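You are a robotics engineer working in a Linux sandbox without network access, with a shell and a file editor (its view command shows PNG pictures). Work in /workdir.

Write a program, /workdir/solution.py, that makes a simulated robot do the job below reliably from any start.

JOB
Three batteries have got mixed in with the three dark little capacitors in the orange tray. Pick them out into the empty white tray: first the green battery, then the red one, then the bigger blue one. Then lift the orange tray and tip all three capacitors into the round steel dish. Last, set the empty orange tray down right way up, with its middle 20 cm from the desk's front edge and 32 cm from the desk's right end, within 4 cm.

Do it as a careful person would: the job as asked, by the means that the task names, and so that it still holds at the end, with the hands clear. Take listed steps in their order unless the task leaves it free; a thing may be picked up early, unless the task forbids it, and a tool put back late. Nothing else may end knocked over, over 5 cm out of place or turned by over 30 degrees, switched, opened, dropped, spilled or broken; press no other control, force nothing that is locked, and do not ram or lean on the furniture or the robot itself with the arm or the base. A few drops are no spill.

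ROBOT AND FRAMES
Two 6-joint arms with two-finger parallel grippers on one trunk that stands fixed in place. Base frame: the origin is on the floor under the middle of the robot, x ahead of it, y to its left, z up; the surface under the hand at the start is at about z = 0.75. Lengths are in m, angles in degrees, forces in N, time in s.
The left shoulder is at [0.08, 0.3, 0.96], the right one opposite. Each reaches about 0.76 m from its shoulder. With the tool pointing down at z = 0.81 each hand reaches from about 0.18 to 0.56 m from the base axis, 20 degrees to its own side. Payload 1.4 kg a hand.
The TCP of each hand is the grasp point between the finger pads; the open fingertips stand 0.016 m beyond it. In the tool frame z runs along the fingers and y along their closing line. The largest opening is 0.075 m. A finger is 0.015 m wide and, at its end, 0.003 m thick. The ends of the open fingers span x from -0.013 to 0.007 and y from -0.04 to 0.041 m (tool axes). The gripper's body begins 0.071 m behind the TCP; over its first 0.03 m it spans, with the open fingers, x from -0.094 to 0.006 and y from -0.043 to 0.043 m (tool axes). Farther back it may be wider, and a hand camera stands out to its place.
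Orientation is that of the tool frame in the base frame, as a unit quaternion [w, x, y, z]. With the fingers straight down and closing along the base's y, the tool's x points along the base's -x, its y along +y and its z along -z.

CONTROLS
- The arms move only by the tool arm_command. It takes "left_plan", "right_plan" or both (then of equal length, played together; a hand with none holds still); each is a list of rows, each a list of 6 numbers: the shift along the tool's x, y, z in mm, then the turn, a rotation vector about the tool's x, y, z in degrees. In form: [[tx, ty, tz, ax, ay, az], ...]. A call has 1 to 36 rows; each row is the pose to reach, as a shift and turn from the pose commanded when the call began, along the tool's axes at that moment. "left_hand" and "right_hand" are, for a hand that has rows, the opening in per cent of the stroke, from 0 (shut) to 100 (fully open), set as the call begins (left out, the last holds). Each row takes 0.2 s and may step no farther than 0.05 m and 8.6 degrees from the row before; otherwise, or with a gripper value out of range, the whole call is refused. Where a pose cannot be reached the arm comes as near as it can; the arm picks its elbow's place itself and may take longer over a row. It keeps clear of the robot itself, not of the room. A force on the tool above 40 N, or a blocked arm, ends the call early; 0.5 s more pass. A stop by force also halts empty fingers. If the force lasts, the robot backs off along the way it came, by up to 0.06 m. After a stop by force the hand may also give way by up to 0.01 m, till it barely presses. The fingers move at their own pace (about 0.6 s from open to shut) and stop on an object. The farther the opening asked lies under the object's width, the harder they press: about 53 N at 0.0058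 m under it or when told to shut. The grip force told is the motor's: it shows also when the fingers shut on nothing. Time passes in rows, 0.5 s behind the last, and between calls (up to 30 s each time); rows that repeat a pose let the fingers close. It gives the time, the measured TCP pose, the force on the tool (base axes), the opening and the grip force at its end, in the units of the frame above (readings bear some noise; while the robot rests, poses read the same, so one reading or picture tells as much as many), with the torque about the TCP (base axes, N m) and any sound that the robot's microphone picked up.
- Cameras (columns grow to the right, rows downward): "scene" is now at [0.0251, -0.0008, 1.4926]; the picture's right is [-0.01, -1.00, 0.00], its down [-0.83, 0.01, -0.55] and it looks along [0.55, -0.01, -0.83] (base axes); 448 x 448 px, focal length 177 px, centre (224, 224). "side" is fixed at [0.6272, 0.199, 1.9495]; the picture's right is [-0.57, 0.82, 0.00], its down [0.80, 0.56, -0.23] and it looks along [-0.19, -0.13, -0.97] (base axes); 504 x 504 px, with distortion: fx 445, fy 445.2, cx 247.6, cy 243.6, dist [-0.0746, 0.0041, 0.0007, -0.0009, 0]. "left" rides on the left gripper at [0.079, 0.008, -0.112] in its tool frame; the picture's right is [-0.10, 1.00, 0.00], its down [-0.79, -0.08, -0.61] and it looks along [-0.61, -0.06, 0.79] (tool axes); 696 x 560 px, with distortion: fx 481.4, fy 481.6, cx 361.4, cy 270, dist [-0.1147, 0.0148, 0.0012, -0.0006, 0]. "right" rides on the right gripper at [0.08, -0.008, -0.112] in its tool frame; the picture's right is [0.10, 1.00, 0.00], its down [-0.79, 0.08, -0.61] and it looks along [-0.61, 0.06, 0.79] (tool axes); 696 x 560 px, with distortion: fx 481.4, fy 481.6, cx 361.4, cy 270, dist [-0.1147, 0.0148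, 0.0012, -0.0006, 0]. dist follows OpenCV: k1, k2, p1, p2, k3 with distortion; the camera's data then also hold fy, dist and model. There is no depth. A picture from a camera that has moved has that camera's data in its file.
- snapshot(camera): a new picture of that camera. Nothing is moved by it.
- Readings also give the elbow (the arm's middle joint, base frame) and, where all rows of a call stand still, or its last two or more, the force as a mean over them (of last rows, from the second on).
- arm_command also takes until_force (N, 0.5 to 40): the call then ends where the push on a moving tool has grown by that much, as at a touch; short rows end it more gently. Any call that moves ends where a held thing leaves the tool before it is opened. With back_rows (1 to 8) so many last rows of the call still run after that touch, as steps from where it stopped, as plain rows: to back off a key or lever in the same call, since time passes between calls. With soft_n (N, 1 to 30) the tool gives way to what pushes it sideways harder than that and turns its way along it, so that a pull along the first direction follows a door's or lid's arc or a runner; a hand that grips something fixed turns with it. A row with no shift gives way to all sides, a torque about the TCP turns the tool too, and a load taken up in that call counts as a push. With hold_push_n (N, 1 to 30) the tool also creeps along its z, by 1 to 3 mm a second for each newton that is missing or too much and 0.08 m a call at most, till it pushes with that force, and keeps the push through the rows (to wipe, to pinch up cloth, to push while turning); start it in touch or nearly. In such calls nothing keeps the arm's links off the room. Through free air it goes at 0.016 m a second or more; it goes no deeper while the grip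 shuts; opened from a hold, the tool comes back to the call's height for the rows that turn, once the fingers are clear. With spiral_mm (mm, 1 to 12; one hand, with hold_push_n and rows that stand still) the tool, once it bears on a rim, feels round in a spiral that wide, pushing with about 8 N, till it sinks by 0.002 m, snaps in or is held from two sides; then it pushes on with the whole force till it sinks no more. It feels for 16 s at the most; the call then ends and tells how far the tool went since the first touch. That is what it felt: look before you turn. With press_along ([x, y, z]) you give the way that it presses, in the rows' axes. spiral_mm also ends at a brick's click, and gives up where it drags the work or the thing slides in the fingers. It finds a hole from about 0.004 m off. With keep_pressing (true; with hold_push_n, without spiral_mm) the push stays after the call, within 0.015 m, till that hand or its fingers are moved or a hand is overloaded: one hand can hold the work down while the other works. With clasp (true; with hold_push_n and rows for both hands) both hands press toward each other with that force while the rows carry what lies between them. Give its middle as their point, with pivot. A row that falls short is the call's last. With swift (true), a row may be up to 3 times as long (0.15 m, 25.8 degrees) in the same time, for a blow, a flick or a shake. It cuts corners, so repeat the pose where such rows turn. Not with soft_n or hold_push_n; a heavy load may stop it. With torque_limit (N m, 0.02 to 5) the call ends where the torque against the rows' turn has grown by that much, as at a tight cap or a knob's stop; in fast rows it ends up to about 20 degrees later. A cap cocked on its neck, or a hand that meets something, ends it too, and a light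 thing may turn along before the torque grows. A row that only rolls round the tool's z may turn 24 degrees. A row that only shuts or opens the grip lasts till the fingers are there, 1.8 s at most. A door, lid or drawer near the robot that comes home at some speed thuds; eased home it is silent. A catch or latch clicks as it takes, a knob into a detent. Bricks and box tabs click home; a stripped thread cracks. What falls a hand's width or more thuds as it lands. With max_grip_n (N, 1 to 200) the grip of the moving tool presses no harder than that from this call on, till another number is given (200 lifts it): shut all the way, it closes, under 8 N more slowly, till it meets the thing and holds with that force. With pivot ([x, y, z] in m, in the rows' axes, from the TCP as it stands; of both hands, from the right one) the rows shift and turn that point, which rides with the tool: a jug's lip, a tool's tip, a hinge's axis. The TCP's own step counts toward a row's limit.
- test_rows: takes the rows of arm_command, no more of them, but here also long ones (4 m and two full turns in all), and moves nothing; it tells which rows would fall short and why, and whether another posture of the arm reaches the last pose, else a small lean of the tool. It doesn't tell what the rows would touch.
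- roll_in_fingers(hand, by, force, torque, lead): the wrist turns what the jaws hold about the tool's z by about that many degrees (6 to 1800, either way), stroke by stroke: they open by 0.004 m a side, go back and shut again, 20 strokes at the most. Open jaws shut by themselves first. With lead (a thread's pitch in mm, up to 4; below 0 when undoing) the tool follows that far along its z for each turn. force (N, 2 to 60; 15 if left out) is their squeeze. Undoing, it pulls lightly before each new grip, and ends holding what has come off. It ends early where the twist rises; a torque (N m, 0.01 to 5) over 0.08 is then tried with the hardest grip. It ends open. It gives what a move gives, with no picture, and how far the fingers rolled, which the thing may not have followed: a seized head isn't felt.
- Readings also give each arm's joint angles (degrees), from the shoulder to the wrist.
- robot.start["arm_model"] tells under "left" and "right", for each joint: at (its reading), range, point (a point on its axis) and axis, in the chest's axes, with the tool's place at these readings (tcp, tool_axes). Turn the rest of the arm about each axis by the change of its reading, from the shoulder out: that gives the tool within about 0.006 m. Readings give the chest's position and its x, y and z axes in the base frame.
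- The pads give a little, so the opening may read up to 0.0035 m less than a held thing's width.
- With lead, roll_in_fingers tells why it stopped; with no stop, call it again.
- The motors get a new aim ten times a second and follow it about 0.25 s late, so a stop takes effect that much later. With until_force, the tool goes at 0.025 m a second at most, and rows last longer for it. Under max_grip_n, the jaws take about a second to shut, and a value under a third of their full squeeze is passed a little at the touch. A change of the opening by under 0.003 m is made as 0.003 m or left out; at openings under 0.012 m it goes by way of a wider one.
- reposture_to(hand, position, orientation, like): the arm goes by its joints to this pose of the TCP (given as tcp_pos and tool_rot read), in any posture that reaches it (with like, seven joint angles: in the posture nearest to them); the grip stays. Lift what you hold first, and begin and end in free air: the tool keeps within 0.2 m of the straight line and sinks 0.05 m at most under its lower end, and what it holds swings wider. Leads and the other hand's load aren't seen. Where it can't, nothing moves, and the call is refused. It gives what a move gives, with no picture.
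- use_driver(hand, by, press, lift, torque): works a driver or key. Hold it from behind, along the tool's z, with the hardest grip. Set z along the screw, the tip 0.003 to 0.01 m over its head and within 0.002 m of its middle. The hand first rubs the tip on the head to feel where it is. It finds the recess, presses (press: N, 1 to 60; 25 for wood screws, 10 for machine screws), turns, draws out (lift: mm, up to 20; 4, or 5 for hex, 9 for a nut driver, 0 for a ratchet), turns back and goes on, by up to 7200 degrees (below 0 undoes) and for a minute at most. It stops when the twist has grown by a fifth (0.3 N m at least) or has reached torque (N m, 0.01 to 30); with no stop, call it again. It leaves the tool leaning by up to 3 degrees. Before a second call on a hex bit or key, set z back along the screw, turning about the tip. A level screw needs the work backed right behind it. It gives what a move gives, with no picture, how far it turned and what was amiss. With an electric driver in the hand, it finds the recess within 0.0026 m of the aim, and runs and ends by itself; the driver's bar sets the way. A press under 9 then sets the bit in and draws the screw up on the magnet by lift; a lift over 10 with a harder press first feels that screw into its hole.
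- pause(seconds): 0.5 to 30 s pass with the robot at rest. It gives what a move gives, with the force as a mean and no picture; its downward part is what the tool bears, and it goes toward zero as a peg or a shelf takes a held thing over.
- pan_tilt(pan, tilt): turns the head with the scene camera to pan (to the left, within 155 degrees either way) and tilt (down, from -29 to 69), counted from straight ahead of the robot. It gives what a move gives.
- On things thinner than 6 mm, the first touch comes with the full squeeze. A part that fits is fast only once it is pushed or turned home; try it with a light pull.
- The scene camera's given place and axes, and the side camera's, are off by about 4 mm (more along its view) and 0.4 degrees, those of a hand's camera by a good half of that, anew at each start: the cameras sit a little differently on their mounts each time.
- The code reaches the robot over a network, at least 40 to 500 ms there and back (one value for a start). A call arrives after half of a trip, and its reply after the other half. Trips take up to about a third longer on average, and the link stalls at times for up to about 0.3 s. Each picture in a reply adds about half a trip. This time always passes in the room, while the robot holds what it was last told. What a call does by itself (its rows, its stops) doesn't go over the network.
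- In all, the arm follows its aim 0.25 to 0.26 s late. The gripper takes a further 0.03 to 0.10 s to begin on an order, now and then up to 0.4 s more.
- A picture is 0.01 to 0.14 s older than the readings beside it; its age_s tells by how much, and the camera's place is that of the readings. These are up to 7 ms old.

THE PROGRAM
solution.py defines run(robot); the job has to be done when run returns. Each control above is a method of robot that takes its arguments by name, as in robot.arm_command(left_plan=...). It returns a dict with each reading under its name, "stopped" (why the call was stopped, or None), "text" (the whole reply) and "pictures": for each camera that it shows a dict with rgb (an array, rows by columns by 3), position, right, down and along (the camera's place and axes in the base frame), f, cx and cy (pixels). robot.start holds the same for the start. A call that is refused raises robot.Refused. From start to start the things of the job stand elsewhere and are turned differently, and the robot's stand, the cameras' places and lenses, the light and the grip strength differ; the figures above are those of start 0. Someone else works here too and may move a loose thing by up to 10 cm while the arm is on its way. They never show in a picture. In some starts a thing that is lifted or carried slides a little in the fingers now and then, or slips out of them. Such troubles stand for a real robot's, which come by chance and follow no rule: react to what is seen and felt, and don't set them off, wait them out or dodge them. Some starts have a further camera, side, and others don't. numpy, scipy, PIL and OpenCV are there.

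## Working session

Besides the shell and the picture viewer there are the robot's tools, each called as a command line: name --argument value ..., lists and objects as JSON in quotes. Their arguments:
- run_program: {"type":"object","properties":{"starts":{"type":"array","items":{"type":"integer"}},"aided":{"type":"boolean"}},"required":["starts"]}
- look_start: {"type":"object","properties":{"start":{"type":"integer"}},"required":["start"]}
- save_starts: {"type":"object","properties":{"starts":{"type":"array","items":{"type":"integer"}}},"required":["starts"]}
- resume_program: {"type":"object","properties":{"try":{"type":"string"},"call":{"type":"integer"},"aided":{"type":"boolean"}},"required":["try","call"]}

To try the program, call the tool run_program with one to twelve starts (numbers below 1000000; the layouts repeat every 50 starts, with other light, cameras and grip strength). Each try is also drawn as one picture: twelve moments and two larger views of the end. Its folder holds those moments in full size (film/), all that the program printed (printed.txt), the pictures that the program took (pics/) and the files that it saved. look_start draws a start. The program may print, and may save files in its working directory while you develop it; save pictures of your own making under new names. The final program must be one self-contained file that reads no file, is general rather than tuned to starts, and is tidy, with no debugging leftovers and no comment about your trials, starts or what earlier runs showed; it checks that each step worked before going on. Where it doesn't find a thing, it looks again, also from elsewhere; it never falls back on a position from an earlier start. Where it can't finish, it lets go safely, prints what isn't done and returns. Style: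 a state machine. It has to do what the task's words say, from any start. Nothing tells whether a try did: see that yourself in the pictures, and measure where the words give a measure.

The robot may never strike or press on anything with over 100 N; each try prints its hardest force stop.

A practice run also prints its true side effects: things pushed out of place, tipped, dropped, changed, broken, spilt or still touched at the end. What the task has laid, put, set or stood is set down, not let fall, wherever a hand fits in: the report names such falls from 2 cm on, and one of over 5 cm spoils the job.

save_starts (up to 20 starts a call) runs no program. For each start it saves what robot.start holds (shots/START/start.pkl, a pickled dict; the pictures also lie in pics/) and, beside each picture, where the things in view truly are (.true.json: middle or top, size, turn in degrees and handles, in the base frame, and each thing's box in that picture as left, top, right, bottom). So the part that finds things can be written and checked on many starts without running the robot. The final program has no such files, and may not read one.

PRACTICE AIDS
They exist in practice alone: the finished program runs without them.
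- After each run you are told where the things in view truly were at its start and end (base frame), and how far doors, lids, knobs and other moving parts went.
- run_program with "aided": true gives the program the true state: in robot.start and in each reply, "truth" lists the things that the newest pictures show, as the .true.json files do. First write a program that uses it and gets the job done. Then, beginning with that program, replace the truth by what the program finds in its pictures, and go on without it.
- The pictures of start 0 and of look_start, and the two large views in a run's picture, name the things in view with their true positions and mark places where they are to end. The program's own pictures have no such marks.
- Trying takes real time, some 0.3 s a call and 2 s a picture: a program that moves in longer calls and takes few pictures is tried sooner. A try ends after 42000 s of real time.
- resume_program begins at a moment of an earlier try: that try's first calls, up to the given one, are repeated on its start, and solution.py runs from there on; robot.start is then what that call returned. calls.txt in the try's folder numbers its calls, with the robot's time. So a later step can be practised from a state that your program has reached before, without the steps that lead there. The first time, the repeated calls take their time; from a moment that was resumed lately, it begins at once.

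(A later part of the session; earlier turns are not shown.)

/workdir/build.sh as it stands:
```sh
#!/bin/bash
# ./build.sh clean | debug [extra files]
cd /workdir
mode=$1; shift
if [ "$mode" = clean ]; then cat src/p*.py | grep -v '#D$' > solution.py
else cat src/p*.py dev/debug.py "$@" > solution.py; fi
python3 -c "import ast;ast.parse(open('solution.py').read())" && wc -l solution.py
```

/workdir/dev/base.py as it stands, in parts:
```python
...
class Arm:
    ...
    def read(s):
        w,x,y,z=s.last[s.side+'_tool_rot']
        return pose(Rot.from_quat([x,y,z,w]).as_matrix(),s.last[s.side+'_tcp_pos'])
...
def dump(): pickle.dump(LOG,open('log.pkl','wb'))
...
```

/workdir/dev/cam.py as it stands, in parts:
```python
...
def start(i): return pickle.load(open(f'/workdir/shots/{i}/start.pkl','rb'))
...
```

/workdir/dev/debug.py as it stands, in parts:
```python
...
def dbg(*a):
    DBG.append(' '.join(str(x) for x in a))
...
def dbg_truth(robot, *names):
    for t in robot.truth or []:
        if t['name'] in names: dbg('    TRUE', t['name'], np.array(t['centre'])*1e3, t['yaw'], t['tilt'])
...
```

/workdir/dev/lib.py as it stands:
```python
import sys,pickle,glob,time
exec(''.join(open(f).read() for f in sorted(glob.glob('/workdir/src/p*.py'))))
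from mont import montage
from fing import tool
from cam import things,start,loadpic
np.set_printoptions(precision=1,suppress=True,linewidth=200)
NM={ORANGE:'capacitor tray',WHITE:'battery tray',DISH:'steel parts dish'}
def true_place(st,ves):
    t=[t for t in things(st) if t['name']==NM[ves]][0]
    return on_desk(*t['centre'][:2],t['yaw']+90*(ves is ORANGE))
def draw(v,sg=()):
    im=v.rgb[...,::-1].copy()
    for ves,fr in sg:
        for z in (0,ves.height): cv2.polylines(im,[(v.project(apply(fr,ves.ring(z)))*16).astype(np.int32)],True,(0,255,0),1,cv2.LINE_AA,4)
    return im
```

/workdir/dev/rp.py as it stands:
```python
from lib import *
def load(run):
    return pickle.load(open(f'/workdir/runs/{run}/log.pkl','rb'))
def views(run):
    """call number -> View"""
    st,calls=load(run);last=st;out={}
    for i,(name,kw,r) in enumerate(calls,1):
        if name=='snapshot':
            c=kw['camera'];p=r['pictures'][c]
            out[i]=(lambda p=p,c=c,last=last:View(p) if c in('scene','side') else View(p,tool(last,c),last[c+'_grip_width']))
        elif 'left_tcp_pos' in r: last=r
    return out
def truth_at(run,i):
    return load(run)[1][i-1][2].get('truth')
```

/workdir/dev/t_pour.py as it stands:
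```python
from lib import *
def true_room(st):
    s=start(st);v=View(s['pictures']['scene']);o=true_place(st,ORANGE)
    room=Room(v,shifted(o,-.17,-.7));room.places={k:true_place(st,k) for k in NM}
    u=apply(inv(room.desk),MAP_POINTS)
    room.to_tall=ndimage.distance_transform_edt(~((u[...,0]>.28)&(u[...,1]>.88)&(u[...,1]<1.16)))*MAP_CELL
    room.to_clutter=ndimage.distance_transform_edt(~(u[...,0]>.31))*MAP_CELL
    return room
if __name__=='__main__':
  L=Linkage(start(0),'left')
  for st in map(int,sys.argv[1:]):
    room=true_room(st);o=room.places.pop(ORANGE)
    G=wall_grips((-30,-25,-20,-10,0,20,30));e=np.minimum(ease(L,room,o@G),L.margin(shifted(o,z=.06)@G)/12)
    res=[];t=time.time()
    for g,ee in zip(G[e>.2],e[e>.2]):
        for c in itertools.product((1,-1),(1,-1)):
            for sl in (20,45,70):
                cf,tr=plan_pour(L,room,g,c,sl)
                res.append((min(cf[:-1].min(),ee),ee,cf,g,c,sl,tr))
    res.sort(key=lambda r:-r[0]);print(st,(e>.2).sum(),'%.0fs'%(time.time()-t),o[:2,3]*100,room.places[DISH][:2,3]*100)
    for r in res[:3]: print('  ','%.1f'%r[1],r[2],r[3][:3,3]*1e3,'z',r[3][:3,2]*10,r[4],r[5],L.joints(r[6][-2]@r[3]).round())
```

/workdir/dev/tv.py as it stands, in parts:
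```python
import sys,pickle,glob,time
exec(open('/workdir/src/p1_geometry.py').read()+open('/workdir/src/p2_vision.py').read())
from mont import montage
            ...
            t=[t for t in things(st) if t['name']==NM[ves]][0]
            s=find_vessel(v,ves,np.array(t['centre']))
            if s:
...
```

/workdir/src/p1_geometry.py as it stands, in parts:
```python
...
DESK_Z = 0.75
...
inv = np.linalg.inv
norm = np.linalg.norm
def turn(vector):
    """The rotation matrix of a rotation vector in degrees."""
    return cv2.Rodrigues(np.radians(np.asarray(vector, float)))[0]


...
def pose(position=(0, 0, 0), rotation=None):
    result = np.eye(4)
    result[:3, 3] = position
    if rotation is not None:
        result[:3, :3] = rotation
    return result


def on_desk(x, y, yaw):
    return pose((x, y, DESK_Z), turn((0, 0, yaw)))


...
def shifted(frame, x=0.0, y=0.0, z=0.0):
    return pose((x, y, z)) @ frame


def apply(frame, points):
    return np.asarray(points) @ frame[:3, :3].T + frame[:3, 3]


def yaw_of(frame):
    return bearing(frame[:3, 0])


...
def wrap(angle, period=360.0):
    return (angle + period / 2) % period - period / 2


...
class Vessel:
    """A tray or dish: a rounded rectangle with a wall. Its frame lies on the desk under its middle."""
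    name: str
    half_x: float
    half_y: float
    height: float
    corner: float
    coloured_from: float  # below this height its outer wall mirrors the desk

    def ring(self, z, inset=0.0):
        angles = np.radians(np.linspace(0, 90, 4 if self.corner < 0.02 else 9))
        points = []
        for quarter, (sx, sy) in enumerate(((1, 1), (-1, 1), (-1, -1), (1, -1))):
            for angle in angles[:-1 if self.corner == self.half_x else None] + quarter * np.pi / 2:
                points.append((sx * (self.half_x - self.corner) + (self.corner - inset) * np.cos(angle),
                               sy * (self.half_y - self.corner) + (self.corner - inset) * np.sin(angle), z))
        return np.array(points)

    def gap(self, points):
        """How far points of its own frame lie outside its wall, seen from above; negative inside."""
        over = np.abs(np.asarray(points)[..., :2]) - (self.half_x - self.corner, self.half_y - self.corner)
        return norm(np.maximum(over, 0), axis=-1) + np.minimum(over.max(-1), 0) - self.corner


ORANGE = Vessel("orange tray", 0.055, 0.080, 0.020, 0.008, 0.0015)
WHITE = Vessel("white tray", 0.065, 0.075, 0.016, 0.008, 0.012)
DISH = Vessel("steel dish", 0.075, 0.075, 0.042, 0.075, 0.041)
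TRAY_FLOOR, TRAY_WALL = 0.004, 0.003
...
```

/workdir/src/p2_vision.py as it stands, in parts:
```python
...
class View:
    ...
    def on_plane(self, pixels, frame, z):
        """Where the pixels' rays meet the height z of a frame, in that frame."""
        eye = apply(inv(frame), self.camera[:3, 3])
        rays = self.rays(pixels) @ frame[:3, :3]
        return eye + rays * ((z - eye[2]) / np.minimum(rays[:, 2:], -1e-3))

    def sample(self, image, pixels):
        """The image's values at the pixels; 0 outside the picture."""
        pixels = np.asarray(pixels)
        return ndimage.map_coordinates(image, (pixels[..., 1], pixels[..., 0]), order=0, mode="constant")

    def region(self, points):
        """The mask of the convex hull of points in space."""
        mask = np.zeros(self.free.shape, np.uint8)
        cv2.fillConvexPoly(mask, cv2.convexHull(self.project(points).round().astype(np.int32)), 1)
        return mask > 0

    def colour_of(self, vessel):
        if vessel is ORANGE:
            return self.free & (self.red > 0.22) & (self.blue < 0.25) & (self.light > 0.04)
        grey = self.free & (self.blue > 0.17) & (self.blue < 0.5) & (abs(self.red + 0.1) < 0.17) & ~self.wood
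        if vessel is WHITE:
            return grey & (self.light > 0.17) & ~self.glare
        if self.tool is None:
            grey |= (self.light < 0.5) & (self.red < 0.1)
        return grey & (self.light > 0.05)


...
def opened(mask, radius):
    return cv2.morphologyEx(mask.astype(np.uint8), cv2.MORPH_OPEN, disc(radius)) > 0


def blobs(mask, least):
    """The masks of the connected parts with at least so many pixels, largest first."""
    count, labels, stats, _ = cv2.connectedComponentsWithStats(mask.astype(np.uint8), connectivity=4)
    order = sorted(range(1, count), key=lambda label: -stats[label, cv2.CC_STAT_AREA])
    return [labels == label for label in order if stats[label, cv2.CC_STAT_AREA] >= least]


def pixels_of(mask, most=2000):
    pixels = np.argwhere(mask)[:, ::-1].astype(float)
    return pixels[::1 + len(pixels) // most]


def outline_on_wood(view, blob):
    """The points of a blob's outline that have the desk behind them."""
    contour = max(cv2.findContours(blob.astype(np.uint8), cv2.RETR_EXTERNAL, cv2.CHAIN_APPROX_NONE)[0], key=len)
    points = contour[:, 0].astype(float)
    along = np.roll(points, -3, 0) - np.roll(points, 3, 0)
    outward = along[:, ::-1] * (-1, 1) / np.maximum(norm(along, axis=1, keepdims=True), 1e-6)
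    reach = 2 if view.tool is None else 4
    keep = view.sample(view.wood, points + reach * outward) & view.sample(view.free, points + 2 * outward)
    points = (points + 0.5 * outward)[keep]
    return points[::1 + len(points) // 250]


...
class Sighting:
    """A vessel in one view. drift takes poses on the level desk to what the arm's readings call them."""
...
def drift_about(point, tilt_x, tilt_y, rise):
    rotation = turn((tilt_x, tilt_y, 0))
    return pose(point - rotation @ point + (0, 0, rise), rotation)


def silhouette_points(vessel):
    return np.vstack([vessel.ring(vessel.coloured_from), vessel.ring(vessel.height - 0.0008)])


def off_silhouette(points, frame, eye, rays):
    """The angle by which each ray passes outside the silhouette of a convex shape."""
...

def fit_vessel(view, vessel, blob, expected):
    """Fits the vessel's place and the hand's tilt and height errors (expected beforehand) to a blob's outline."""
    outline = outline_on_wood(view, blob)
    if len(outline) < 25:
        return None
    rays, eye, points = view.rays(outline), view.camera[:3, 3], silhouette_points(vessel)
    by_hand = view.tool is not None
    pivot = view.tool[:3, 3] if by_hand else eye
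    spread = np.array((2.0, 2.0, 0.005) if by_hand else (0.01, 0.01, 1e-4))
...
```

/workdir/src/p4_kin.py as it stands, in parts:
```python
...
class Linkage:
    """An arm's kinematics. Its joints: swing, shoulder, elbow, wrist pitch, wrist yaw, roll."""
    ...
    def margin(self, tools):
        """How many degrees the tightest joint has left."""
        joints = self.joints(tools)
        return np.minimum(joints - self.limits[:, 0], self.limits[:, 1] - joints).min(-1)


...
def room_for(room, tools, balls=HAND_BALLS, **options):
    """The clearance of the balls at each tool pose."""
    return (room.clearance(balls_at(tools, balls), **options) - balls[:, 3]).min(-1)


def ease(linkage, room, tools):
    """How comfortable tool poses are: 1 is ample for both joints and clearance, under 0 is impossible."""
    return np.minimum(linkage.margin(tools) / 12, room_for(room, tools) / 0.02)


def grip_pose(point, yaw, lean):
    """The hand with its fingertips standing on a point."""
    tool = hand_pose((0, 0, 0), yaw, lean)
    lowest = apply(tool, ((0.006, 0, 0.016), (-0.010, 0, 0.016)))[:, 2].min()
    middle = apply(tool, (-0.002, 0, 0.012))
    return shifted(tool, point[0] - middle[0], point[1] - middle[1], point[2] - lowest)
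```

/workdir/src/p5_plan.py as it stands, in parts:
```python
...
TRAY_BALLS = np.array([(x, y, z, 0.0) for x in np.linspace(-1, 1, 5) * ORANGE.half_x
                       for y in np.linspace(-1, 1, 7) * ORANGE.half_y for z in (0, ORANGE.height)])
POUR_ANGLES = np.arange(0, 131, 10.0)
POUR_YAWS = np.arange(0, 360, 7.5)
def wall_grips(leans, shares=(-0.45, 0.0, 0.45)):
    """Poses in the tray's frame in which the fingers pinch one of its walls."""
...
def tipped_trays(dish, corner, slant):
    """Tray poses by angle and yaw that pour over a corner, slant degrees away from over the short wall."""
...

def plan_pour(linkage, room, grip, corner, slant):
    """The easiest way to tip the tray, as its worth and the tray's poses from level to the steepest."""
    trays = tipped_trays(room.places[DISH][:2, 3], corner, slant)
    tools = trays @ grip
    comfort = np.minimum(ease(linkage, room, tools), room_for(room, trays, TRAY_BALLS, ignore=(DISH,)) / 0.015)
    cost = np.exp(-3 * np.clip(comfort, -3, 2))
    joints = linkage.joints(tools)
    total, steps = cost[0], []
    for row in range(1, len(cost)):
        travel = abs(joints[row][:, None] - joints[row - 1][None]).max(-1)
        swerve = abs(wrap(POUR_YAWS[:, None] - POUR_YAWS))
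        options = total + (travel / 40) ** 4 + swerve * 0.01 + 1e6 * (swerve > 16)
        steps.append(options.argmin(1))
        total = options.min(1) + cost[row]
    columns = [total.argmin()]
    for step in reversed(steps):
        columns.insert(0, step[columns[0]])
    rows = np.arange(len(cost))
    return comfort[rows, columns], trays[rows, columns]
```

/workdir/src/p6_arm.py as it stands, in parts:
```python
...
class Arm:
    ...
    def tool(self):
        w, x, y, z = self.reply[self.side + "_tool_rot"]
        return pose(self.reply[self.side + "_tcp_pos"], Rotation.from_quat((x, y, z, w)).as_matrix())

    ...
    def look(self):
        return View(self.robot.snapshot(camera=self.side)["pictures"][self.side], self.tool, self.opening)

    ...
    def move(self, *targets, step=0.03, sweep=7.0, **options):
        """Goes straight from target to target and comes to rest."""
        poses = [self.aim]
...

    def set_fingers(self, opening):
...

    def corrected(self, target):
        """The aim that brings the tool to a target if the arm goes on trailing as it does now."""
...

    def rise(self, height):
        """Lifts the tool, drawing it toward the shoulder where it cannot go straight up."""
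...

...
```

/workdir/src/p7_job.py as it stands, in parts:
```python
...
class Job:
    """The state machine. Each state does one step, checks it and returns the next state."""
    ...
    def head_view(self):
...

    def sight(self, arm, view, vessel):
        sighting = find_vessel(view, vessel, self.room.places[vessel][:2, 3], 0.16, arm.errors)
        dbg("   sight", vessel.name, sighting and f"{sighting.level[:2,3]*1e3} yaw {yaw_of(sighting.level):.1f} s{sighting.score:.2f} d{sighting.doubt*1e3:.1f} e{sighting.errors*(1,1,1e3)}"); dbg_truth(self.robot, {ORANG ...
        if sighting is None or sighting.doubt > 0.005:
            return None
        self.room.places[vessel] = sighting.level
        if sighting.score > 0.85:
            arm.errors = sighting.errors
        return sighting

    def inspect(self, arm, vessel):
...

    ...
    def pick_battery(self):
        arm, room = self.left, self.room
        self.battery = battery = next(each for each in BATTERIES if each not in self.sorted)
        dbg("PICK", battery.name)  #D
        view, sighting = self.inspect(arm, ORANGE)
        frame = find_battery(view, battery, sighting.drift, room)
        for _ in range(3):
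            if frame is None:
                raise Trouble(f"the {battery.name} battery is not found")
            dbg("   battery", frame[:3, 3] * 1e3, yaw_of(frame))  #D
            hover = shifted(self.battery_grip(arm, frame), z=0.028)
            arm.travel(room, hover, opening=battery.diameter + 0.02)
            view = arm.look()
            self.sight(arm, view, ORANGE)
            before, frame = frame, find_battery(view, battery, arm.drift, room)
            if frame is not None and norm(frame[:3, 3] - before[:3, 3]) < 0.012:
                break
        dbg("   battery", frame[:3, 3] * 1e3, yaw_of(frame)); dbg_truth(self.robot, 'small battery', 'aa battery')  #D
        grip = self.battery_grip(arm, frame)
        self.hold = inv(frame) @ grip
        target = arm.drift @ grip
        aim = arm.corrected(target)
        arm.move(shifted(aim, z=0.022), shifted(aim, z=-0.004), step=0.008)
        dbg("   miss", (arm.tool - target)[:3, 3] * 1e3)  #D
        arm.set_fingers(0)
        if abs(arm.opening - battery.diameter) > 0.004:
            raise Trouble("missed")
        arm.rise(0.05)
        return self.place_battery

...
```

View /workdir/dev/m1.png

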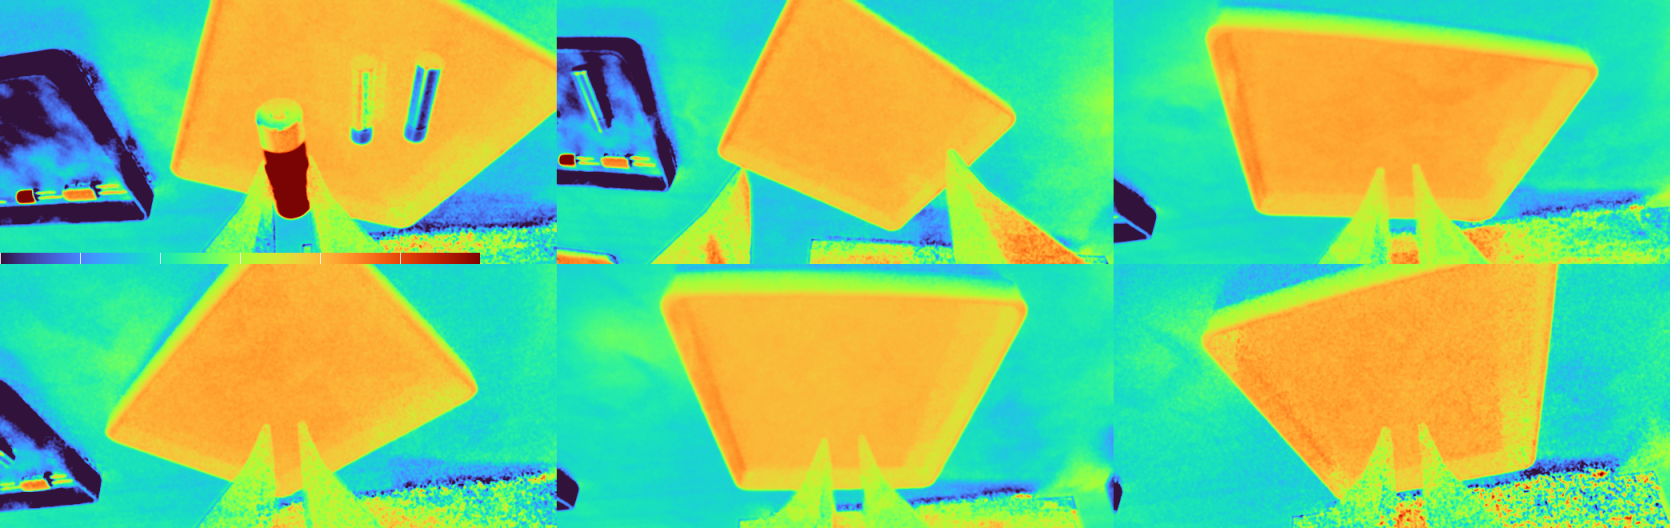

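```bash
cd /workdir; python3 - <<'E'
p='/workdir/src/p1_geometry.py';s=open(p).read()
s=s.replace("    coloured_from: float  # below this height its outer wall mirrors the desk","    fading: tuple  # between these heights its outer wall changes from the desk's mirrored colour to its own")
s=s.replace("0.008, 0.0015)","0.008, (0.001, 0.002))").replace("0.008, 0.012)","0.008, (0.004, 0.014))").replace("0.075, 0.041)","0.075, (0.036, 0.041))")
open(p,'w').write(s)
p='/workdir/src/p2_vision.py';s=open(p).read()
s=s.replace('''        grey = self.free & (self.blue > 0.17) & (self.blue < 0.5) & (abs(self.red + 0.1) < 0.17) & ~self.wood
        if vessel is WHITE:
            return grey & (self.light > 0.17) & ~self.glare
''','''        grey = self.free & (self.blue < 0.5) & (abs(self.red + 0.1) < 0.17)
        if vessel is WHITE:
            return grey & (self.blue > 0.13) & (self.light > 0.17) & ~self.glare
        grey &= self.blue > 0.17
''')
s=s.replace("keep = view.sample(view.wood, points + reach * outward)","keep = view.sample(view.wood & ~blob, points + reach * outward)")
s=s.replace('''def silhouette_points(vessel):
    return np.vstack([vessel.ring(vessel.coloured_from), vessel.ring(vessel.height - 0.0008)])
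''','''def silhouette_points(vessel, bottom):
    return np.vstack([vessel.ring(bottom), vessel.ring(vessel.height - 0.0008)])
''')
a=s.index("def fit_vessel");
s=s[:a]+'''def softened(misses, softness):
    """Residuals that give little weight to outliers."""
    return np.sign(misses) * softness * np.sqrt(np.log1p((misses / softness) ** 2))


def fit_vessel(view, vessel, blob, last, expected):
    """Fits the vessel's place and the hand's tilt and height errors (expected beforehand) to a blob's outline."""
    outline = outline_on_wood(view, blob)
    if len(outline) < 25:
        return None
    rays, eye = view.rays(outline), view.camera[:3, 3]
    widest, narrowest = (silhouette_points(vessel, bottom) for bottom in vessel.fading)
    by_hand = view.tool is not None
    pivot = view.tool[:3, 3] if by_hand else eye
    spread = np.array((1.5, 1.5, 0.004) if by_hand else (0.01, 0.01, 1e-4))
    flat = view.on_plane(pixels_of(blob), drift_about(pivot, *expected), DESK_Z + vessel.height / 2)[:, :2]
    (x, y), _, yaw = cv2.minAreaRect(flat.astype(np.float32))
    noise = 1.5 if by_hand else 0.9
    weight = min(1.0, np.sqrt(40 / len(rays)))

    def misses(values):
        frame = drift_about(pivot, *values[3:]) @ on_desk(*values[:3])
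        outside, inside = (off_silhouette(points, frame, eye, rays) for points in (widest, narrowest))
        return (np.maximum(outside, 0) + np.minimum(inside, 0) + 0.05 * (outside + inside)) * view.focal / noise

    def residuals(values, softness):
        return np.r_[weight * softened(misses(values), softness), (values[3:] - expected) / spread,
                     (values[:3] - (x, y, yaw)) / (0.2, 0.2, 1000)]

    def solve(values, softness):
        return least_squares(residuals, values, args=(softness,), x_scale=(0.01, 0.01, 3, 2, 2, 0.005),
                             method="lm", max_nfev=150, xtol=1e-4, ftol=1e-4)

    def cost(result):
        turned = last is not None and vessel is not DISH and abs(wrap(result.x[2] - yaw_of(last), 180)) > 45
        return result.cost + 4 * turned

    guesses = [(x, y, yaw + extra) for extra in ((0,) if vessel is DISH else (0, 90))]
    guesses += [] if last is None else [(*last[:2, 3], yaw_of(last))]
    best = min((solve(solve(np.r_[guess, expected], 8.0).x, 1.0) for guess in guesses), key=cost)
    level, drift = on_desk(*best.x[:3]), drift_about(pivot, *best.x[3:])
    shape = view.region(apply(drift @ level, narrowest)) & view.free
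    filled = ndimage.binary_fill_holes(blob)
    score = min((abs(misses(best.x)) < 2.5).mean(), (shape & filled).sum() / max(shape.sum(), 1))
    if (abs(best.x[3:] - expected) > (7, 7, 0.02)).any():
        score = 0.0
    variance = inv(best.jac.T @ best.jac + 1e-9 * np.eye(6)).diagonal()
    return Sighting(level, drift, best.x[3:], score, np.sqrt(variance[0] + variance[1]))


def find_vessel(view, vessel, last=None, expected=(0.0, 0.0, 0.0)):
    """The best sighting of the vessel on the desk, if there is one; last is where it was seen before."""
    expected = np.asarray(expected, float)
    mask = opened(view.colour_of(vessel), 1)
    area = 4 * vessel.half_x * vessel.half_y
    found = []
    for blob in blobs(mask, 150 if view.tool is None else 2500):
        flat = view.on_plane(pixels_of(blob), np.eye(4), DESK_Z + vessel.height)[:, :2]
        if not 0.25 * area < cv2.contourArea(cv2.convexHull(flat.astype(np.float32))) < 3 * area:
            continue
        if last is not None and norm(flat.mean(0) - last[:2, 3]) > 0.16:
            continue
        dim, bright = np.percentile(view.light[blob], (15, 85))
        if view.tool is None and vessel is not ORANGE and (bright > 1.8 * dim) != (vessel is DISH):
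            continue
        sighting = fit_vessel(view, vessel, blob, last, expected)
        if sighting and sighting.score > 0.6 and sighting.doubt < 0.012:
            found.append(sighting)
    return max(found, key=lambda sighting: sighting.score, default=None)
'''
open(p,'w').write(s)
p='/workdir/src/p7_job.py';s=open(p).read()
s=s.replace("self.room.places[vessel][:2, 3], 0.16, arm.errors)","self.room.places[vessel], arm.errors)")
s=s.replace("arm.move(shifted(aim, z=0.022), shifted(aim, z=-0.004), step=0.008)","arm.move(shifted(aim, z=0.022), shifted(aim, z=0.001), step=0.008)")
open(p,'w').write(s)
E
cd dev; sed -i "s/s=find_vessel(v,ves,np.array(t\['centre'\]))/s=find_vessel(v,ves,on_desk(*t['centre'][:2],t['yaw']+90*(ves is ORANGE)))/" tv.py; python3 tv.py 6 12 46 5 | grep -E "wh l|pa s|di " | cut -c1-170; python3 - <<'E'
from rp import *
V=views('007_start0')
for i in (5,14,27,40,42,48):
    t=time.time();s=find_vessel(V[i](),WHITE,on_desk(.515,.412,-27),(2.2,0,.001));print(i,s and (s.level[:2,3]*1e3,round(yaw_of(s.level)),s.errors*(1,1,1e3),round(s.score,2),round(s.doubt*1e3,1)),round(time.time()-t,1))
E
```

```text
6 pa s  |or 0.78 d1.9 xy[10.6  5.3] yaw0.3 tilt[-0.  0.] z-0.0 |wh 0.85 d2.3 xy[8.5 5.4] yaw0.8 tilt[-0.  0.] z-0.0 |st 0.90 d2.1 xy[8.2 5.9] yaw0.0 tilt[-0.  0.] z-0.0
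6 wh l  |or 0.96 d3.3 xy[ 3.7 -3.4] yaw-0.3 tilt[-1.3  0.7] z-1.4 |wh 1.00 d3.6 xy[ 1.1 -3.4] yaw0.5 tilt[-0.8 -0. ] z-2.3
6 wh l  |or 0.77 d7.4 xy[-2.2 -1.3] yaw0.3 tilt[-0.7 -0.3] z-0.0 |wh 1.00 d2.0 xy[ 1.4 -1.4] yaw-0.1 tilt[-1.3 -0.2] z-3.3
6 di l  |or 0.78 d7.1 xy[-5.6 -3.8] yaw0.1 tilt[-1.6  0. ] z-0.6 |st 0.99 d2.1 xy[ 4.9 -7.6] yaw-0.0 tilt[-1.5  1. ] z-2.9
6 di r  |or 0.84 d4.3 xy[ 3.  12.4] yaw0.7 tilt[ 2.3 -0.7] z1.4 |st 0.99 d3.5 xy[ 4.5 10.9] yaw0.0 tilt[ 2.2 -1.9] z3.6
12 pa s  |or 0.90 d1.4 xy[ 6.4 -2. ] yaw0.8 tilt[-0.  0.] z-0.0 |wh 0.86 d2.2 xy[ 5.5 -2.5] yaw-1.4 tilt[-0.  0.] z-0.0 |st 0.94 d1.4 xy[ 3.8 -3.5] yaw0.0 tilt[-0. -0.] z
12 wh l  |or 0.88 d6.0 xy[  3.4 -11.4] yaw-0.8 tilt[0.4 0.8] z-1.2 |wh 0.99 d2.7 xy[ 3.6 -4.6] yaw-1.1 tilt[0.1 1. ] z2.0
12 wh l  |wh 0.99 d1.4 xy[ 5.  -4.1] yaw-1.3 tilt[0.4 1.2] z0.9
12 di l  |or 0.95 d3.5 xy[12.2 -1. ] yaw-1.7 tilt[-0.3  1.3] z-1.5 |st 0.99 d2.3 xy[ 4.7 -4.5] yaw0.0 tilt[0.4 1.3] z0.7
12 di r  |st 0.99 d5.1 xy[ 7.1 10.7] yaw0.0 tilt[0.8 0.1] z1.1
46 pa s  |or 0.88 d1.4 xy[8.3 5.8] yaw0.8 tilt[-0.  0.] z-0.0 |wh 0.98 d1.9 xy[10.4 12.2] yaw0.1 tilt[ 0. -0.] z0.0
46 wh l  |or 0.88 d6.8 xy[16.4 -0.6] yaw2.8 tilt[-1.  -0.7] z0.5 |wh 0.99 d2.7 xy[1.4 4.5] yaw2.3 tilt[-1.5 -0.6] z1.2
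46 wh l  |wh 1.00 d1.2 xy[1.8 3. ] yaw2.1 tilt[-1.3 -0.2] z0.9
46 di l  |or 0.99 d3.7 xy[-6.8 10.6] yaw2.3 tilt[-2.   2.6] z-2.3 |st 0.99 d1.8 xy[-1.5  4.4] yaw0.0 tilt[-2.3  2.1] z-0.1
46 di r  |or 0.98 d6.3 xy[-4.6 13.6] yaw1.8 tilt[-0.9  2.1] z-1.6 |st 0.99 d3.1 xy[3.  6.1] yaw0.0 tilt[-0.5  2.7] z-2.4
5 pa s  |or 0.85 d1.7 xy[9.3 4.6] yaw0.9 tilt[-0.  0.] z-0.0 |wh 0.92 d2.4 xy[7.6 6. ] yaw0.4 tilt[-0.  0.] z-0.0 |st 0.92 d1.7 xy[7.1 3.1] yaw-0.0 tilt[0. 0.] z-0.0
5 wh l  |or 0.87 d4.8 xy[10.  -5.2] yaw1.7 tilt[-0.8 -0.4] z-0.2 |wh 0.99 d2.7 xy[ 0.1 -1.2] yaw1.2 tilt[-0.7 -0.5] z1.3
5 wh l  |wh 0.99 d1.5 xy[ 0.7 -2.5] yaw1.0 tilt[-1.1 -0.5] z1.2
5 di l  |or 0.95 d3.1 xy[-3.9  0.7] yaw1.1 tilt[-1.7  1.1] z-1.0 |st 0.99 d2.1 xy[-1.9 -3.4] yaw-0.0 tilt[-1.8  1.1] z2.4
5 di r  |st 0.99 d5.1 xy[4.3 5.7] yaw0.0 tilt[1.4 0.8] z1.3
5 (array([512.1, 410.2]), -30, array([ 2.3, -0.1,  1.9]), np.float64(1.0), np.float64(2.4)) 0.2
14 (array([510.5, 414.7]), 151, array([ 2.5, -0.1,  1.6]), np.float64(0.93), np.float64(1.3)) 0.2
27 (array([510.9, 412.7]), 151, array([ 2.4, -0.3,  1.4]), np.float64(0.93), np.float64(1.0)) 0.2
40 (array([512.2, 415.4]), -30, array([ 2.4, -0.2,  1.4]), np.float64(0.99), np.float64(1.5)) 0.2
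42 (array([513. , 413.4]), -30, array([ 2.5, -0.3,  1.3]), np.float64(0.99), np.float64(2.8)) 0.2
48 (array([511.1, 411.3]), 150, array([ 2.3, -0.1,  2.7]), np.float64(0.97), np.float64(3.2)) 0.2
```

```bash
cd /workdir; sed -i 's/(0.036, 0.041))/(0.040, 0.041))/' src/p1_geometry.py; python3 - <<'E'
p='/workdir/src/p5_plan.py';s=open(p).read()
s=s.replace("POUR_ANGLES = np.arange(0, 131, 10.0)","POUR_ANGLES = np.arange(65, 136, 10.0)")
a=s.index("def plan_pour")
s=s[:a]+'''def plan_pour(linkage, room, grip, trays, tray_comfort):
    """The easiest way through the tipped trays: the comfort and the tray's pose at each angle."""
    tools = trays @ grip
    comfort = np.minimum(ease(linkage, room, tools), tray_comfort)
    cost = np.exp(-3 * np.clip(comfort, -3, 2))
    joints = linkage.joints(tools)
    swerve = abs(wrap(POUR_YAWS[:, None] - POUR_YAWS))
    total, steps = cost[0], []
    for row in range(1, len(cost)):
        travel = abs(joints[row][:, None] - joints[row - 1][None]).max(-1)
        options = total + (travel / 40) ** 4 + swerve * 0.01 + 1e6 * (swerve > 16)
        steps.append(options.argmin(1))
        total = options.min(1) + cost[row]
    columns = [total.argmin()]
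    for step in reversed(steps):
        columns.insert(0, step[columns[0]])
    rows = np.arange(len(cost))
    return comfort[rows, columns], trays[rows, columns]
'''
open(p,'w').write(s)
E
cd dev; cat > t_pour2.py <<'E'
from t_pour import *
from collections import Counter
L=Linkage(start(0),'left')
leans=(-30,-20,-10,0,10,20,30,35,40,45)
keys=list(itertools.product((0,90,180,270),(1,-1),(-.45,0,.45),leans));G=wall_grips(leans)
lips=[(c,sl) for c in itertools.product((1,-1),(1,-1)) for sl in (20,70)]
res={}
sts=list(map(int,sys.argv[1:]))
for st in sts:
    room=true_room(st);o=room.places.pop(ORANGE);t=time.time()
    e=np.minimum(ease(L,room,o@G),L.margin(shifted(o,z=.05)@G)/12)
    for c,sl in lips:
        T=tipped_trays(room.places[DISH][:2,3],c,sl);tc=room_for(room,T,TRAY_BALLS,ignore=(DISH,))/.015
        for k in np.flatnonzero(e>.2):
            if L.margin(T@G[k]).max(1)[:-2].min()<2: continue
            cf,tr=plan_pour(L,room,G[k],T,tc);res[st,keys[k],c,sl]=(e[k],cf)
pickle.dump(res,open(f'pour_{sts[0]}.pkl','wb'))
E
(python3 t_pour2.py $(seq 0 24) & python3 t_pour2.py $(seq 25 49); wait); python3 - <<'E'
import pickle,numpy as np
from collections import defaultdict
np.set_printoptions(precision=1,suppress=True,linewidth=200)
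res={**pickle.load(open('pour_0.pkl','rb')),**pickle.load(open('pour_25.pkl','rb'))}
for n,lab in ((6,115),(7,125),(8,135)):
    D=defaultdict(lambda:np.full(50,-1.))
    for (st,*k),(e,cf) in res.items(): D[tuple(k)][st]=min(e,cf[:n].min())
    best=np.max(list(D.values()),0);print('to',lab,'best per layout: min %.2f'%best.min(),np.argsort(best)[:6],np.sort(best)[:6])
    for k in sorted(D,key=lambda k:-np.minimum(D[k],1).mean())[:7]: print('  ',k,(D[k]>.4).sum(),'%.2f'%np.minimum(D[k],1).mean())
E
```

```text
to 115 best per layout: min 1.07 [35  6 42 44 48 40] [1.1 1.2 1.2 1.2 1.2 1.2]
   ((90, 1, 0, -30), (-1, -1), 20) 49 0.96
   ((90, 1, 0.45, -30), (-1, -1), 20) 49 0.94
   ((0, -1, 0.45, 45), (1, -1), 70) 49 0.57
   ((90, 1, -0.45, -30), (1, -1), 20) 38 0.52
   ((90, -1, 0, -30), (1, -1), 20) 38 0.45
   ((90, 1, 0.45, -20), (-1, -1), 20) 31 0.45
   ((90, -1, -0.45, -30), (-1, -1), 20) 34 0.39
to 125 best per layout: min 0.33 [30 23 13 17  1 26] [0.3 0.4 0.4 0.5 0.5 0.5]
   ((90, 1, 0.45, -30), (-1, -1), 20) 17 0.13
   ((90, 1, 0, -30), (-1, -1), 20) 0 -0.20
   ((90, -1, 0.45, -30), (1, -1), 20) 9 -0.21
   ((0, -1, 0.45, 45), (1, 1), 70) 13 -0.25
   ((0, 1, 0.45, 45), (1, -1), 70) 17 -0.27
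   ((90, 1, -0.45, -30), (1, -1), 20) 0 -0.27
   ((90, -1, -0.45, -30), (-1, -1), 20) 5 -0.29
to 135 best per layout: min -1.00 [ 0  1  7  5 11 10] [-1. -1. -1. -1. -1. -1.]
   ((90, 1, 0.45, -10), (1, -1), 70) 0 -1.00
   ((270, -1, -0.45, 35), (1, -1), 70) 0 -1.00
   ((270, -1, 0, -10), (1, 1), 20) 0 -1.01
   ((90, -1, -0.45, -30), (-1, -1), 70) 0 -1.01
   ((0, -1, 0.45, 40), (1, 1), 20) 0 -1.01
   ((0, 1, 0.45, 40), (1, -1), 20) 0 -1.01
   ((90, 1, 0.45, -20), (1, -1), 70) 0 -1.01
```

```bash
cd /workdir; cat > dev/x_pour.py <<'E'
def pour_test(self):
    arm, room = self.left, self.room
    self.inspect(arm, DISH)
    view, s = self.inspect(arm, ORANGE)
    square = lambda f: f if abs(wrap(yaw_of(f))) < 90 else f @ pose(rotation=turn((0, 0, 180)))
    grip = grip_pose((-0.0535, 0.02, TRAY_FLOOR + 0.002), 90, -30)
    hover = shifted(square(room.places[ORANGE]) @ grip, z=0.035)
    arm.travel(room, hover, opening=0.026)
    self.sight(arm, arm.look(), ORANGE)
    tray = square(room.places[ORANGE])
    target = arm.drift @ tray @ grip
    aim = arm.corrected(target)
    arm.move(shifted(aim, z=0.028), aim, step=0.008)
    dbg("   miss", (arm.tool - target)[:3, 3] * 1e3)
    hold = inv(arm.drift @ tray) @ arm.tool
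    arm.set_fingers(0)
    arm.look()
    del room.places[ORANGE]
    arm.rise(0.04); arm.look(); dbg_truth(self.robot, 'capacitor tray', 'capacitor')
    T = tipped_trays(room.places[DISH][:2, 3], (-1, -1), 20)
    cf, trays = plan_pour(arm.linkage, room, grip, T, room_for(room, T, TRAY_BALLS, ignore=(DISH,)) / .015)
    dbg(cf, [arm.linkage.joints(t @ grip).round() for t in trays[::3]])
    load = np.c_[apply(inv(grip), TRAY_BALLS[:, :3]), TRAY_BALLS[:, 3]]
    arm.travel(room, trays[0] @ grip, load, step=0.02, sweep=5)
    for a, t, c in zip(POUR_ANGLES, trays, cf):
        if c < 0: break
        arm.move(t @ grip, sweep=2.5)
        arm.look(); dbg('ANGLE', a); dbg_truth(self.robot, 'capacitor tray', 'capacitor')
        if a in (75, 105): self.head_view()
    self.head_view()
Job.check_batteries = pour_test
E
./build.sh debug dev/x_pour.py
```

```text
938 solution.py
```

run_program --starts '[0,6]' --aided true

```text
start 0: the program ran to its end; ended at 97 s after 71 calls; force stops 0; side effects: cap tray tipped; cap tray is still touched; picture: runs/008_start0/film.png
truly, at the start (base frame, m): small battery middle [0.505, 0.24, 0.759], turned 0.0 degrees; battery tray middle [0.516, 0.413, 0.758], turned -27.0 degrees; small battery middle [0.505, 0.2, 0.759], turned 0.0 degrees; aa battery middle [0.505, 0.16, 0.761], turned 0.0 degrees; capacitor tray middle [0.52, 0.2, 0.76], turned -90.0 degrees; steel parts dish middle [0.468, 0.028, 0.771], turned 178.0 degrees; capacitor middle [0.555, 0.249, 0.759], turned -90.0 degrees; capacitor middle [0.558, 0.209, 0.758], turned -90.0 degrees; capacitor middle [0.555, 0.164, 0.76], turned -90.0 degrees; bare desk strip top [0.48, 0.07, 0.75], turned -90.0 degrees; power resistor middle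 [0.686, -0.308, 0.758], turned -84.0 degrees; glass fuse middle [0.692, -0.202, 0.757], turned -98.0 degrees; precision screwdriver middle [0.723, -0.421, 0.756], turned -6.0 degrees; power resistor middle [0.73, -0.31, 0.758], turned -89.0 degrees; parts tray middle [0.735, -0.27, 0.758], turned -92.0 degrees; precision screwdriver middle [0.733, -0.454, 0.756], turned 3.0 degrees
truly, at the end (base frame, m): small battery middle [0.503, 0.445, 0.759], turned 0.0 degrees; battery tray middle [0.515, 0.406, 0.758], turned -26.0 degrees; small battery middle [0.504, 0.415, 0.759], turned 1.0 degrees; aa battery middle [0.494, 0.377, 0.761], turned -1.0 degrees; capacitor tray middle [0.456, 0.027, 0.89], turned -100.0 degrees; steel parts dish middle [0.468, 0.028, 0.771], turned 178.0 degrees; capacitor middle [0.434, 0.042, 0.769], turned 2.0 degrees; capacitor middle [0.447, 0.026, 0.77], turned -19.0 degrees; bare desk strip top [0.48, 0.07, 0.75], turned -90.0 degrees; screw tray middle [0.725, 0.15, 0.756], turned -94.0 degrees; battery cover middle [0.85, 0.14, 0.752], turned -78.0 degrees; spare circuit board middle [0.86, 0.03, 0.754], turned -82.0 degrees; salvaged circuit board middle [0.85, -0.06, 0.754], turned -104.0 degrees; parts tray middle [0.735, -0.27, 0.758], turned -92.0 degrees
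truly, parts that move: computer power button slides from 0 (shut) to 2 (open) mm: -0 at the start, -0 to -0 on the way, -0 at the end

start 6: the program ran to its end; ended at 101 s after 58 calls; force stops 0; side effects: cap tray is still touched; picture: runs/008_start6/film.png
truly, at the start (base frame, m): small battery middle [0.555, 0.14, 0.759], turned 0.0 degrees; battery tray middle [0.555, 0.314, 0.758], turned -138.0 degrees; small battery middle [0.555, 0.1, 0.759], turned 0.0 degrees; aa battery middle [0.555, 0.06, 0.761], turned 0.0 degrees; capacitor tray middle [0.57, 0.1, 0.76], turned -90.0 degrees; steel parts dish middle [0.647, -0.095, 0.771], turned -20.0 degrees; capacitor middle [0.605, 0.149, 0.759], turned -90.0 degrees; capacitor middle [0.605, 0.064, 0.76], turned -90.0 degrees; bare desk strip top [0.53, -0.03, 0.75], turned -90.0 degrees; power resistor middle [0.736, -0.408, 0.758], turned -84.0 degrees; parts tray middle [0.785, -0.37, 0.758], turned -92.0 degrees; power resistor middle [0.78, -0.41, 0.758], turned -89.0 degrees; plastic jug middle [0.634, 0.637, 0.818], turned -10.0 degrees; precision screwdriver middle [0.773, -0.521, 0.756], turned -6.0 degrees; case screw middle [0.752, 0.058, 0.756], turned 50.0 degrees
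truly, at the end (base frame, m): small battery middle [0.544, 0.344, 0.759], turned 0.0 degrees; battery tray middle [0.554, 0.316, 0.758], turned -138.0 degrees; small battery middle [0.544, 0.316, 0.759], turned 2.0 degrees; aa battery middle [0.529, 0.286, 0.761], turned -2.0 degrees; capacitor tray middle [0.627, 0.049, 0.885], turned -107.0 degrees; steel parts dish middle [0.647, -0.095, 0.771], turned -20.0 degrees; capacitor middle [0.61, 0.032, 0.873], turned -115.0 degrees; capacitor middle [0.625, 0.014, 0.872], turned -85.0 degrees; capacitor middle [0.621, -0.004, 0.868], turned -85.0 degrees; bare desk strip top [0.53, -0.03, 0.75], turned -90.0 degrees; screw tray middle [0.775, 0.05, 0.756], turned -94.0 degrees; battery cover middle [0.9, 0.04, 0.752], turned -78.0 degrees; spare circuit board middle [0.91, -0.07, 0.754], turned -82.0 degrees; tumbler middle [0.95, 0.17, 0.796], turned -90.0 degrees; salvaged circuit board middle [0.9, -0.16, 0.754], turned -104.0 degrees; computer tower middle [0.851, 0.417, 0.935], turned -90.0 degrees
Not done: the left arm was stopped: it fell short
```

```bash
cd /workdir; for s in 0 6; do awk '/sight steel/{p=1} p' runs/008_start$s/dbg.txt | cut -c1-150; done; grep miss runs/008_start*/dbg.txt | cut -d: -f2 | tr '\n' ' '
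```

```text
   sight steel dish [464.  24.] yaw 48.3 s0.99 d0.9 e[ 1.6 -1.2  3.7]
    TRUE steel parts dish [468.  28. 771.] 178.0 0
  #47 l n8 t69.1 aim[467.7 213.2 872.6] lag[-3.9 -0.7 -5.6] [ 0.4  0.8 -0.2] w75.1 F[-0.1  0.  -0.6] m35 
  #48 snap left
   sight orange tray [521.1 208.2] yaw 176.5 s0.99 d1.7 e[1.9 0.5 3. ]
    TRUE capacitor tray [521. 211. 760.] -91.0 0
  #49 l n16 t73.2 aim[469.2 235.8 809.9] lag[ 1.6 -0.9  2.1] [ 0.6 -0.4 -0.8] w25.9 F[0.2 0.2 0.5] m37 
  #50 snap left
   sight orange tray [517.  203.3] yaw 176.5 s1.00 d1.4 e[ 1.8 -0.2  3.7]
    TRUE capacitor tray [521. 211. 760.] -91.0 0
  #51 l n7 t75.5 aim[463.6 232.8 776.2] lag[3.1 0.6 5.6] [-0.3 -0.5 -0.1] w25.9 F[-1.3 -0.3  2.2] m39 
   miss [1.5 1.4 3.4]
  #52 l n4 t77.1 aim[463.6 232.8 776.2] lag[3.1 0.6 5.6] [-0.3 -0.5 -0.1] w1.9 F[-1.2 -0.4  1.9] m39 
  #53 snap left
  #54 l n4 t78.6 aim[463.6 232.8 816.2] lag[-5.  -0.7 -9.2] [-0.5  1.4 -0.1] w1.9 F[-0.4  0.2 -2.5] m38 
  #55 snap left
    TRUE capacitor tray [514. 210. 781.] -90.0 3
    TRUE capacitor [549. 258. 778.] -89.0 3
    TRUE capacitor [552. 218. 777.] -90.0 3
    TRUE capacitor [549. 173. 779.] -91.0 3
[ 3.4  3.9  3.7  3.5  3.3  1.5 -0.7 -3. ] [array([-22.,  41.,  70.,  36., -19.,  -5.]), array([-18.,  23., 122., -29., -27.,  -9.]), array([ -7.,  57.
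  #56 l n30 t85.3 aim[531.2  44.6 912. ] lag[-2.6  5.4 -0.7] [0.7 0.9 0.5] w1.9 F[-9.6  4.2 -1.1] m41 
  #57 l n2 t86.3 aim[531.2  44.6 912. ] lag[-2.7  5.3 -0.6] [0.7 0.9 0.5] w1.9 F[-5.6  3.2 -0.8] m41 
  #58 snap left
ANGLE 65.0
    TRUE capacitor tray [509.  -6. 895.] -174.0 63
    TRUE capacitor [520.  34. 867.] -174.0 63
    TRUE capacitor [490.  21. 831.] -174.0 63
    TRUE capacitor [496.  31. 835.] -174.0 63
  #59 l n6 t88.2 aim[520.9  52.5 910.3] lag[ -2.9   2.1 -13. ] [1.5 1.6 0.1] w1.9 F[ 5.  -2.1 -0.5] m62 
  #60 snap left
ANGLE 75.0
    TRUE capacitor tray [498.  -4. 884.] -165.0 71
    TRUE capacitor [514.  32. 854.] -165.0 71
    TRUE capacitor [488.  17. 816.] -165.0 71
    TRUE capacitor [493.  27. 819.] -165.0 71
  #61 snap scene
  #62 l n6 t90.3 aim[510.3  60.7 905.5] lag[ -3.3   2.3 -11.6] [1.6 1.8 0.2] w1.9 F[ 3.5 -2.1 -2.4] m64 
  #63 snap left
ANGLE 85.0
    TRUE capacitor tray [488.   3. 884.] -147.0 81
    TRUE capacitor [508.  36. 853.] -147.0 81
    TRUE capacitor [487.  17. 814.] -147.0 81
    TRUE capacitor [492.  27. 817.] -147.0 81
  #64 l n6 t92.2 aim[499.5  68.9 899.4] lag[ -2.5   2.  -11.6] [1.6 1.7 0.1] w1.9 F[ 2.8 -1.7 -3.4] m53 
  #65 snap left
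ANGLE 95.0
    TRUE capacitor tray [479.  11. 883.] -123.0 91
    TRUE capacitor [503.  41. 851.] -123.0 91
    TRUE capacitor [488.  17. 812.] -123.0 91
    TRUE capacitor [493.  27. 814.] -123.0 91
  #66 l n6 t94.2 aim[495.8  73.2 893.9] lag[-0.1  0.7 -0.5] [0.8 0.7 0.4] w1.9 F[ 0.8 -1.   1.6] m40 
  #67 snap left
ANGLE 105.0
    TRUE capacitor tray [469.  16. 894.] -105.0 103
    TRUE capacitor [501.  39. 864.] -105.0 103
    TRUE capacitor [489.  11. 826.] -105.0 103
    TRUE capacitor [495.  22. 827.] -105.0 103
  #68 snap scene
  #69 l n6 t96.2 aim[494.4  78.4 887.2] lag[-3.   1.  -3.9] [0.6 1.  0.4] w1.9 F[-3.2 -0.4  1.9] m18 
  #70 snap left
ANGLE 115.0
    TRUE capacitor tray [457.  27. 889.] -100.0 113
    TRUE capacitor [434.  38. 769.] 2.0 143
    TRUE capacitor [447.  26. 770.] -19.0 90
  #71 snap scene
   sight steel dish [649.9 -98.8] yaw 58.1 s0.99 d1.4 e[-1.9  0.6 -1.7]
    TRUE steel parts dish [647. -95. 771.] -20.0 0
  #47 l n8 t84.0 aim[516.6 122.8 872.6] lag[-2.2 -1.7  0.1] [ 0.3 -0.3  0.1] w74.9 F[-13.6   4.8  -2. ] m17 
  #48 snap left
   sight orange tray [570.4 121.1] yaw 178.2 s0.98 d1.7 e[-2.3  2.1 -2.4]
    TRUE capacitor tray [568. 121. 760.] -92.0 0
  #49 l n16 t88.7 aim[517.7 147.  809.9] lag[-3.3  0.6 -7.6] [ 0.8  0.7 -0.3] w26.2 F[ 2.3 -0.2 -1. ] m26 
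  #50 snap left
   sight orange tray [572.  121.3] yaw 179.0 s1.00 d1.1 e[-1.8  0.4  1.9]
    TRUE capacitor tray [568. 121. 760.] -92.0 0
  #51 l n6 t91.5 aim[522.1 145.  784.4] lag[ 1.6 -0.   5.1] [ 0.6 -0.7 -0.6] w26.2 F[-1.4 -0.6  1.2] m25 
   miss [ 4.9 -0.6 12.7]
  #52 l n4 t93.4 aim[522.1 145.  784.4] lag[ 2.2 -0.   4.1] [ 0.6 -0.9 -0.3] w1.9 F[2.2 0.3 0.7] m25 
  #53 snap left
  #54 l n4 t95.5 aim[522.1 145.  824.4] lag[ -4.6  -0.1 -13.6] [ 0.7  1.5 -0.2] w1.9 F[ 0.4 -0.4 -2.5] m25 
  #55 snap left
    TRUE capacitor tray [568. 121. 779.] -92.0 2
    TRUE capacitor [604. 167. 776.] -91.0 2
    TRUE capacitor [605. 127. 775.] -89.0 2
    TRUE capacitor [601.  82. 778.] -92.0 2
[-4.1 -2.5  0.5  2.9  3.3  2.2  0.7 -0.7] [array([-30.,  90., -20.,  76.,  17., -54.]), array([-35.,  57.,  63.,  -3.,  29., -36.]), array([-41.,  64.
  #56 l n23 t99.4 aim[674.4 -32.9 912. ] lag[-97.9 111.8  -5.9] [-28.9  32.3  30. ] w1.9 F[-2.5  1.  -1.4] m-49 
  #57 snap left
  #58 snap scene
   miss [0.6 1.3 0.1]    miss [ 0.1 -0.1 -1. ]    miss [ 3.  -2.4  0.3]    miss [ 1.5  0.1 -0.8]    miss [ 1.6 -0.6  0.5]    miss [ 0.5 -0.5 -0.1]    miss [1.5 1.4 3.4]    miss [ 1.7 -0.3  4.3]    miss [0.2 0.  2.9]    miss [3.2 0.1 4.8]    miss [1.3 1.7 2.2]    miss [ 5.3 -1.3  6.1]    miss [2.1 1.3 2. ]    miss [ 4.9 -0.6 12.7] 
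```

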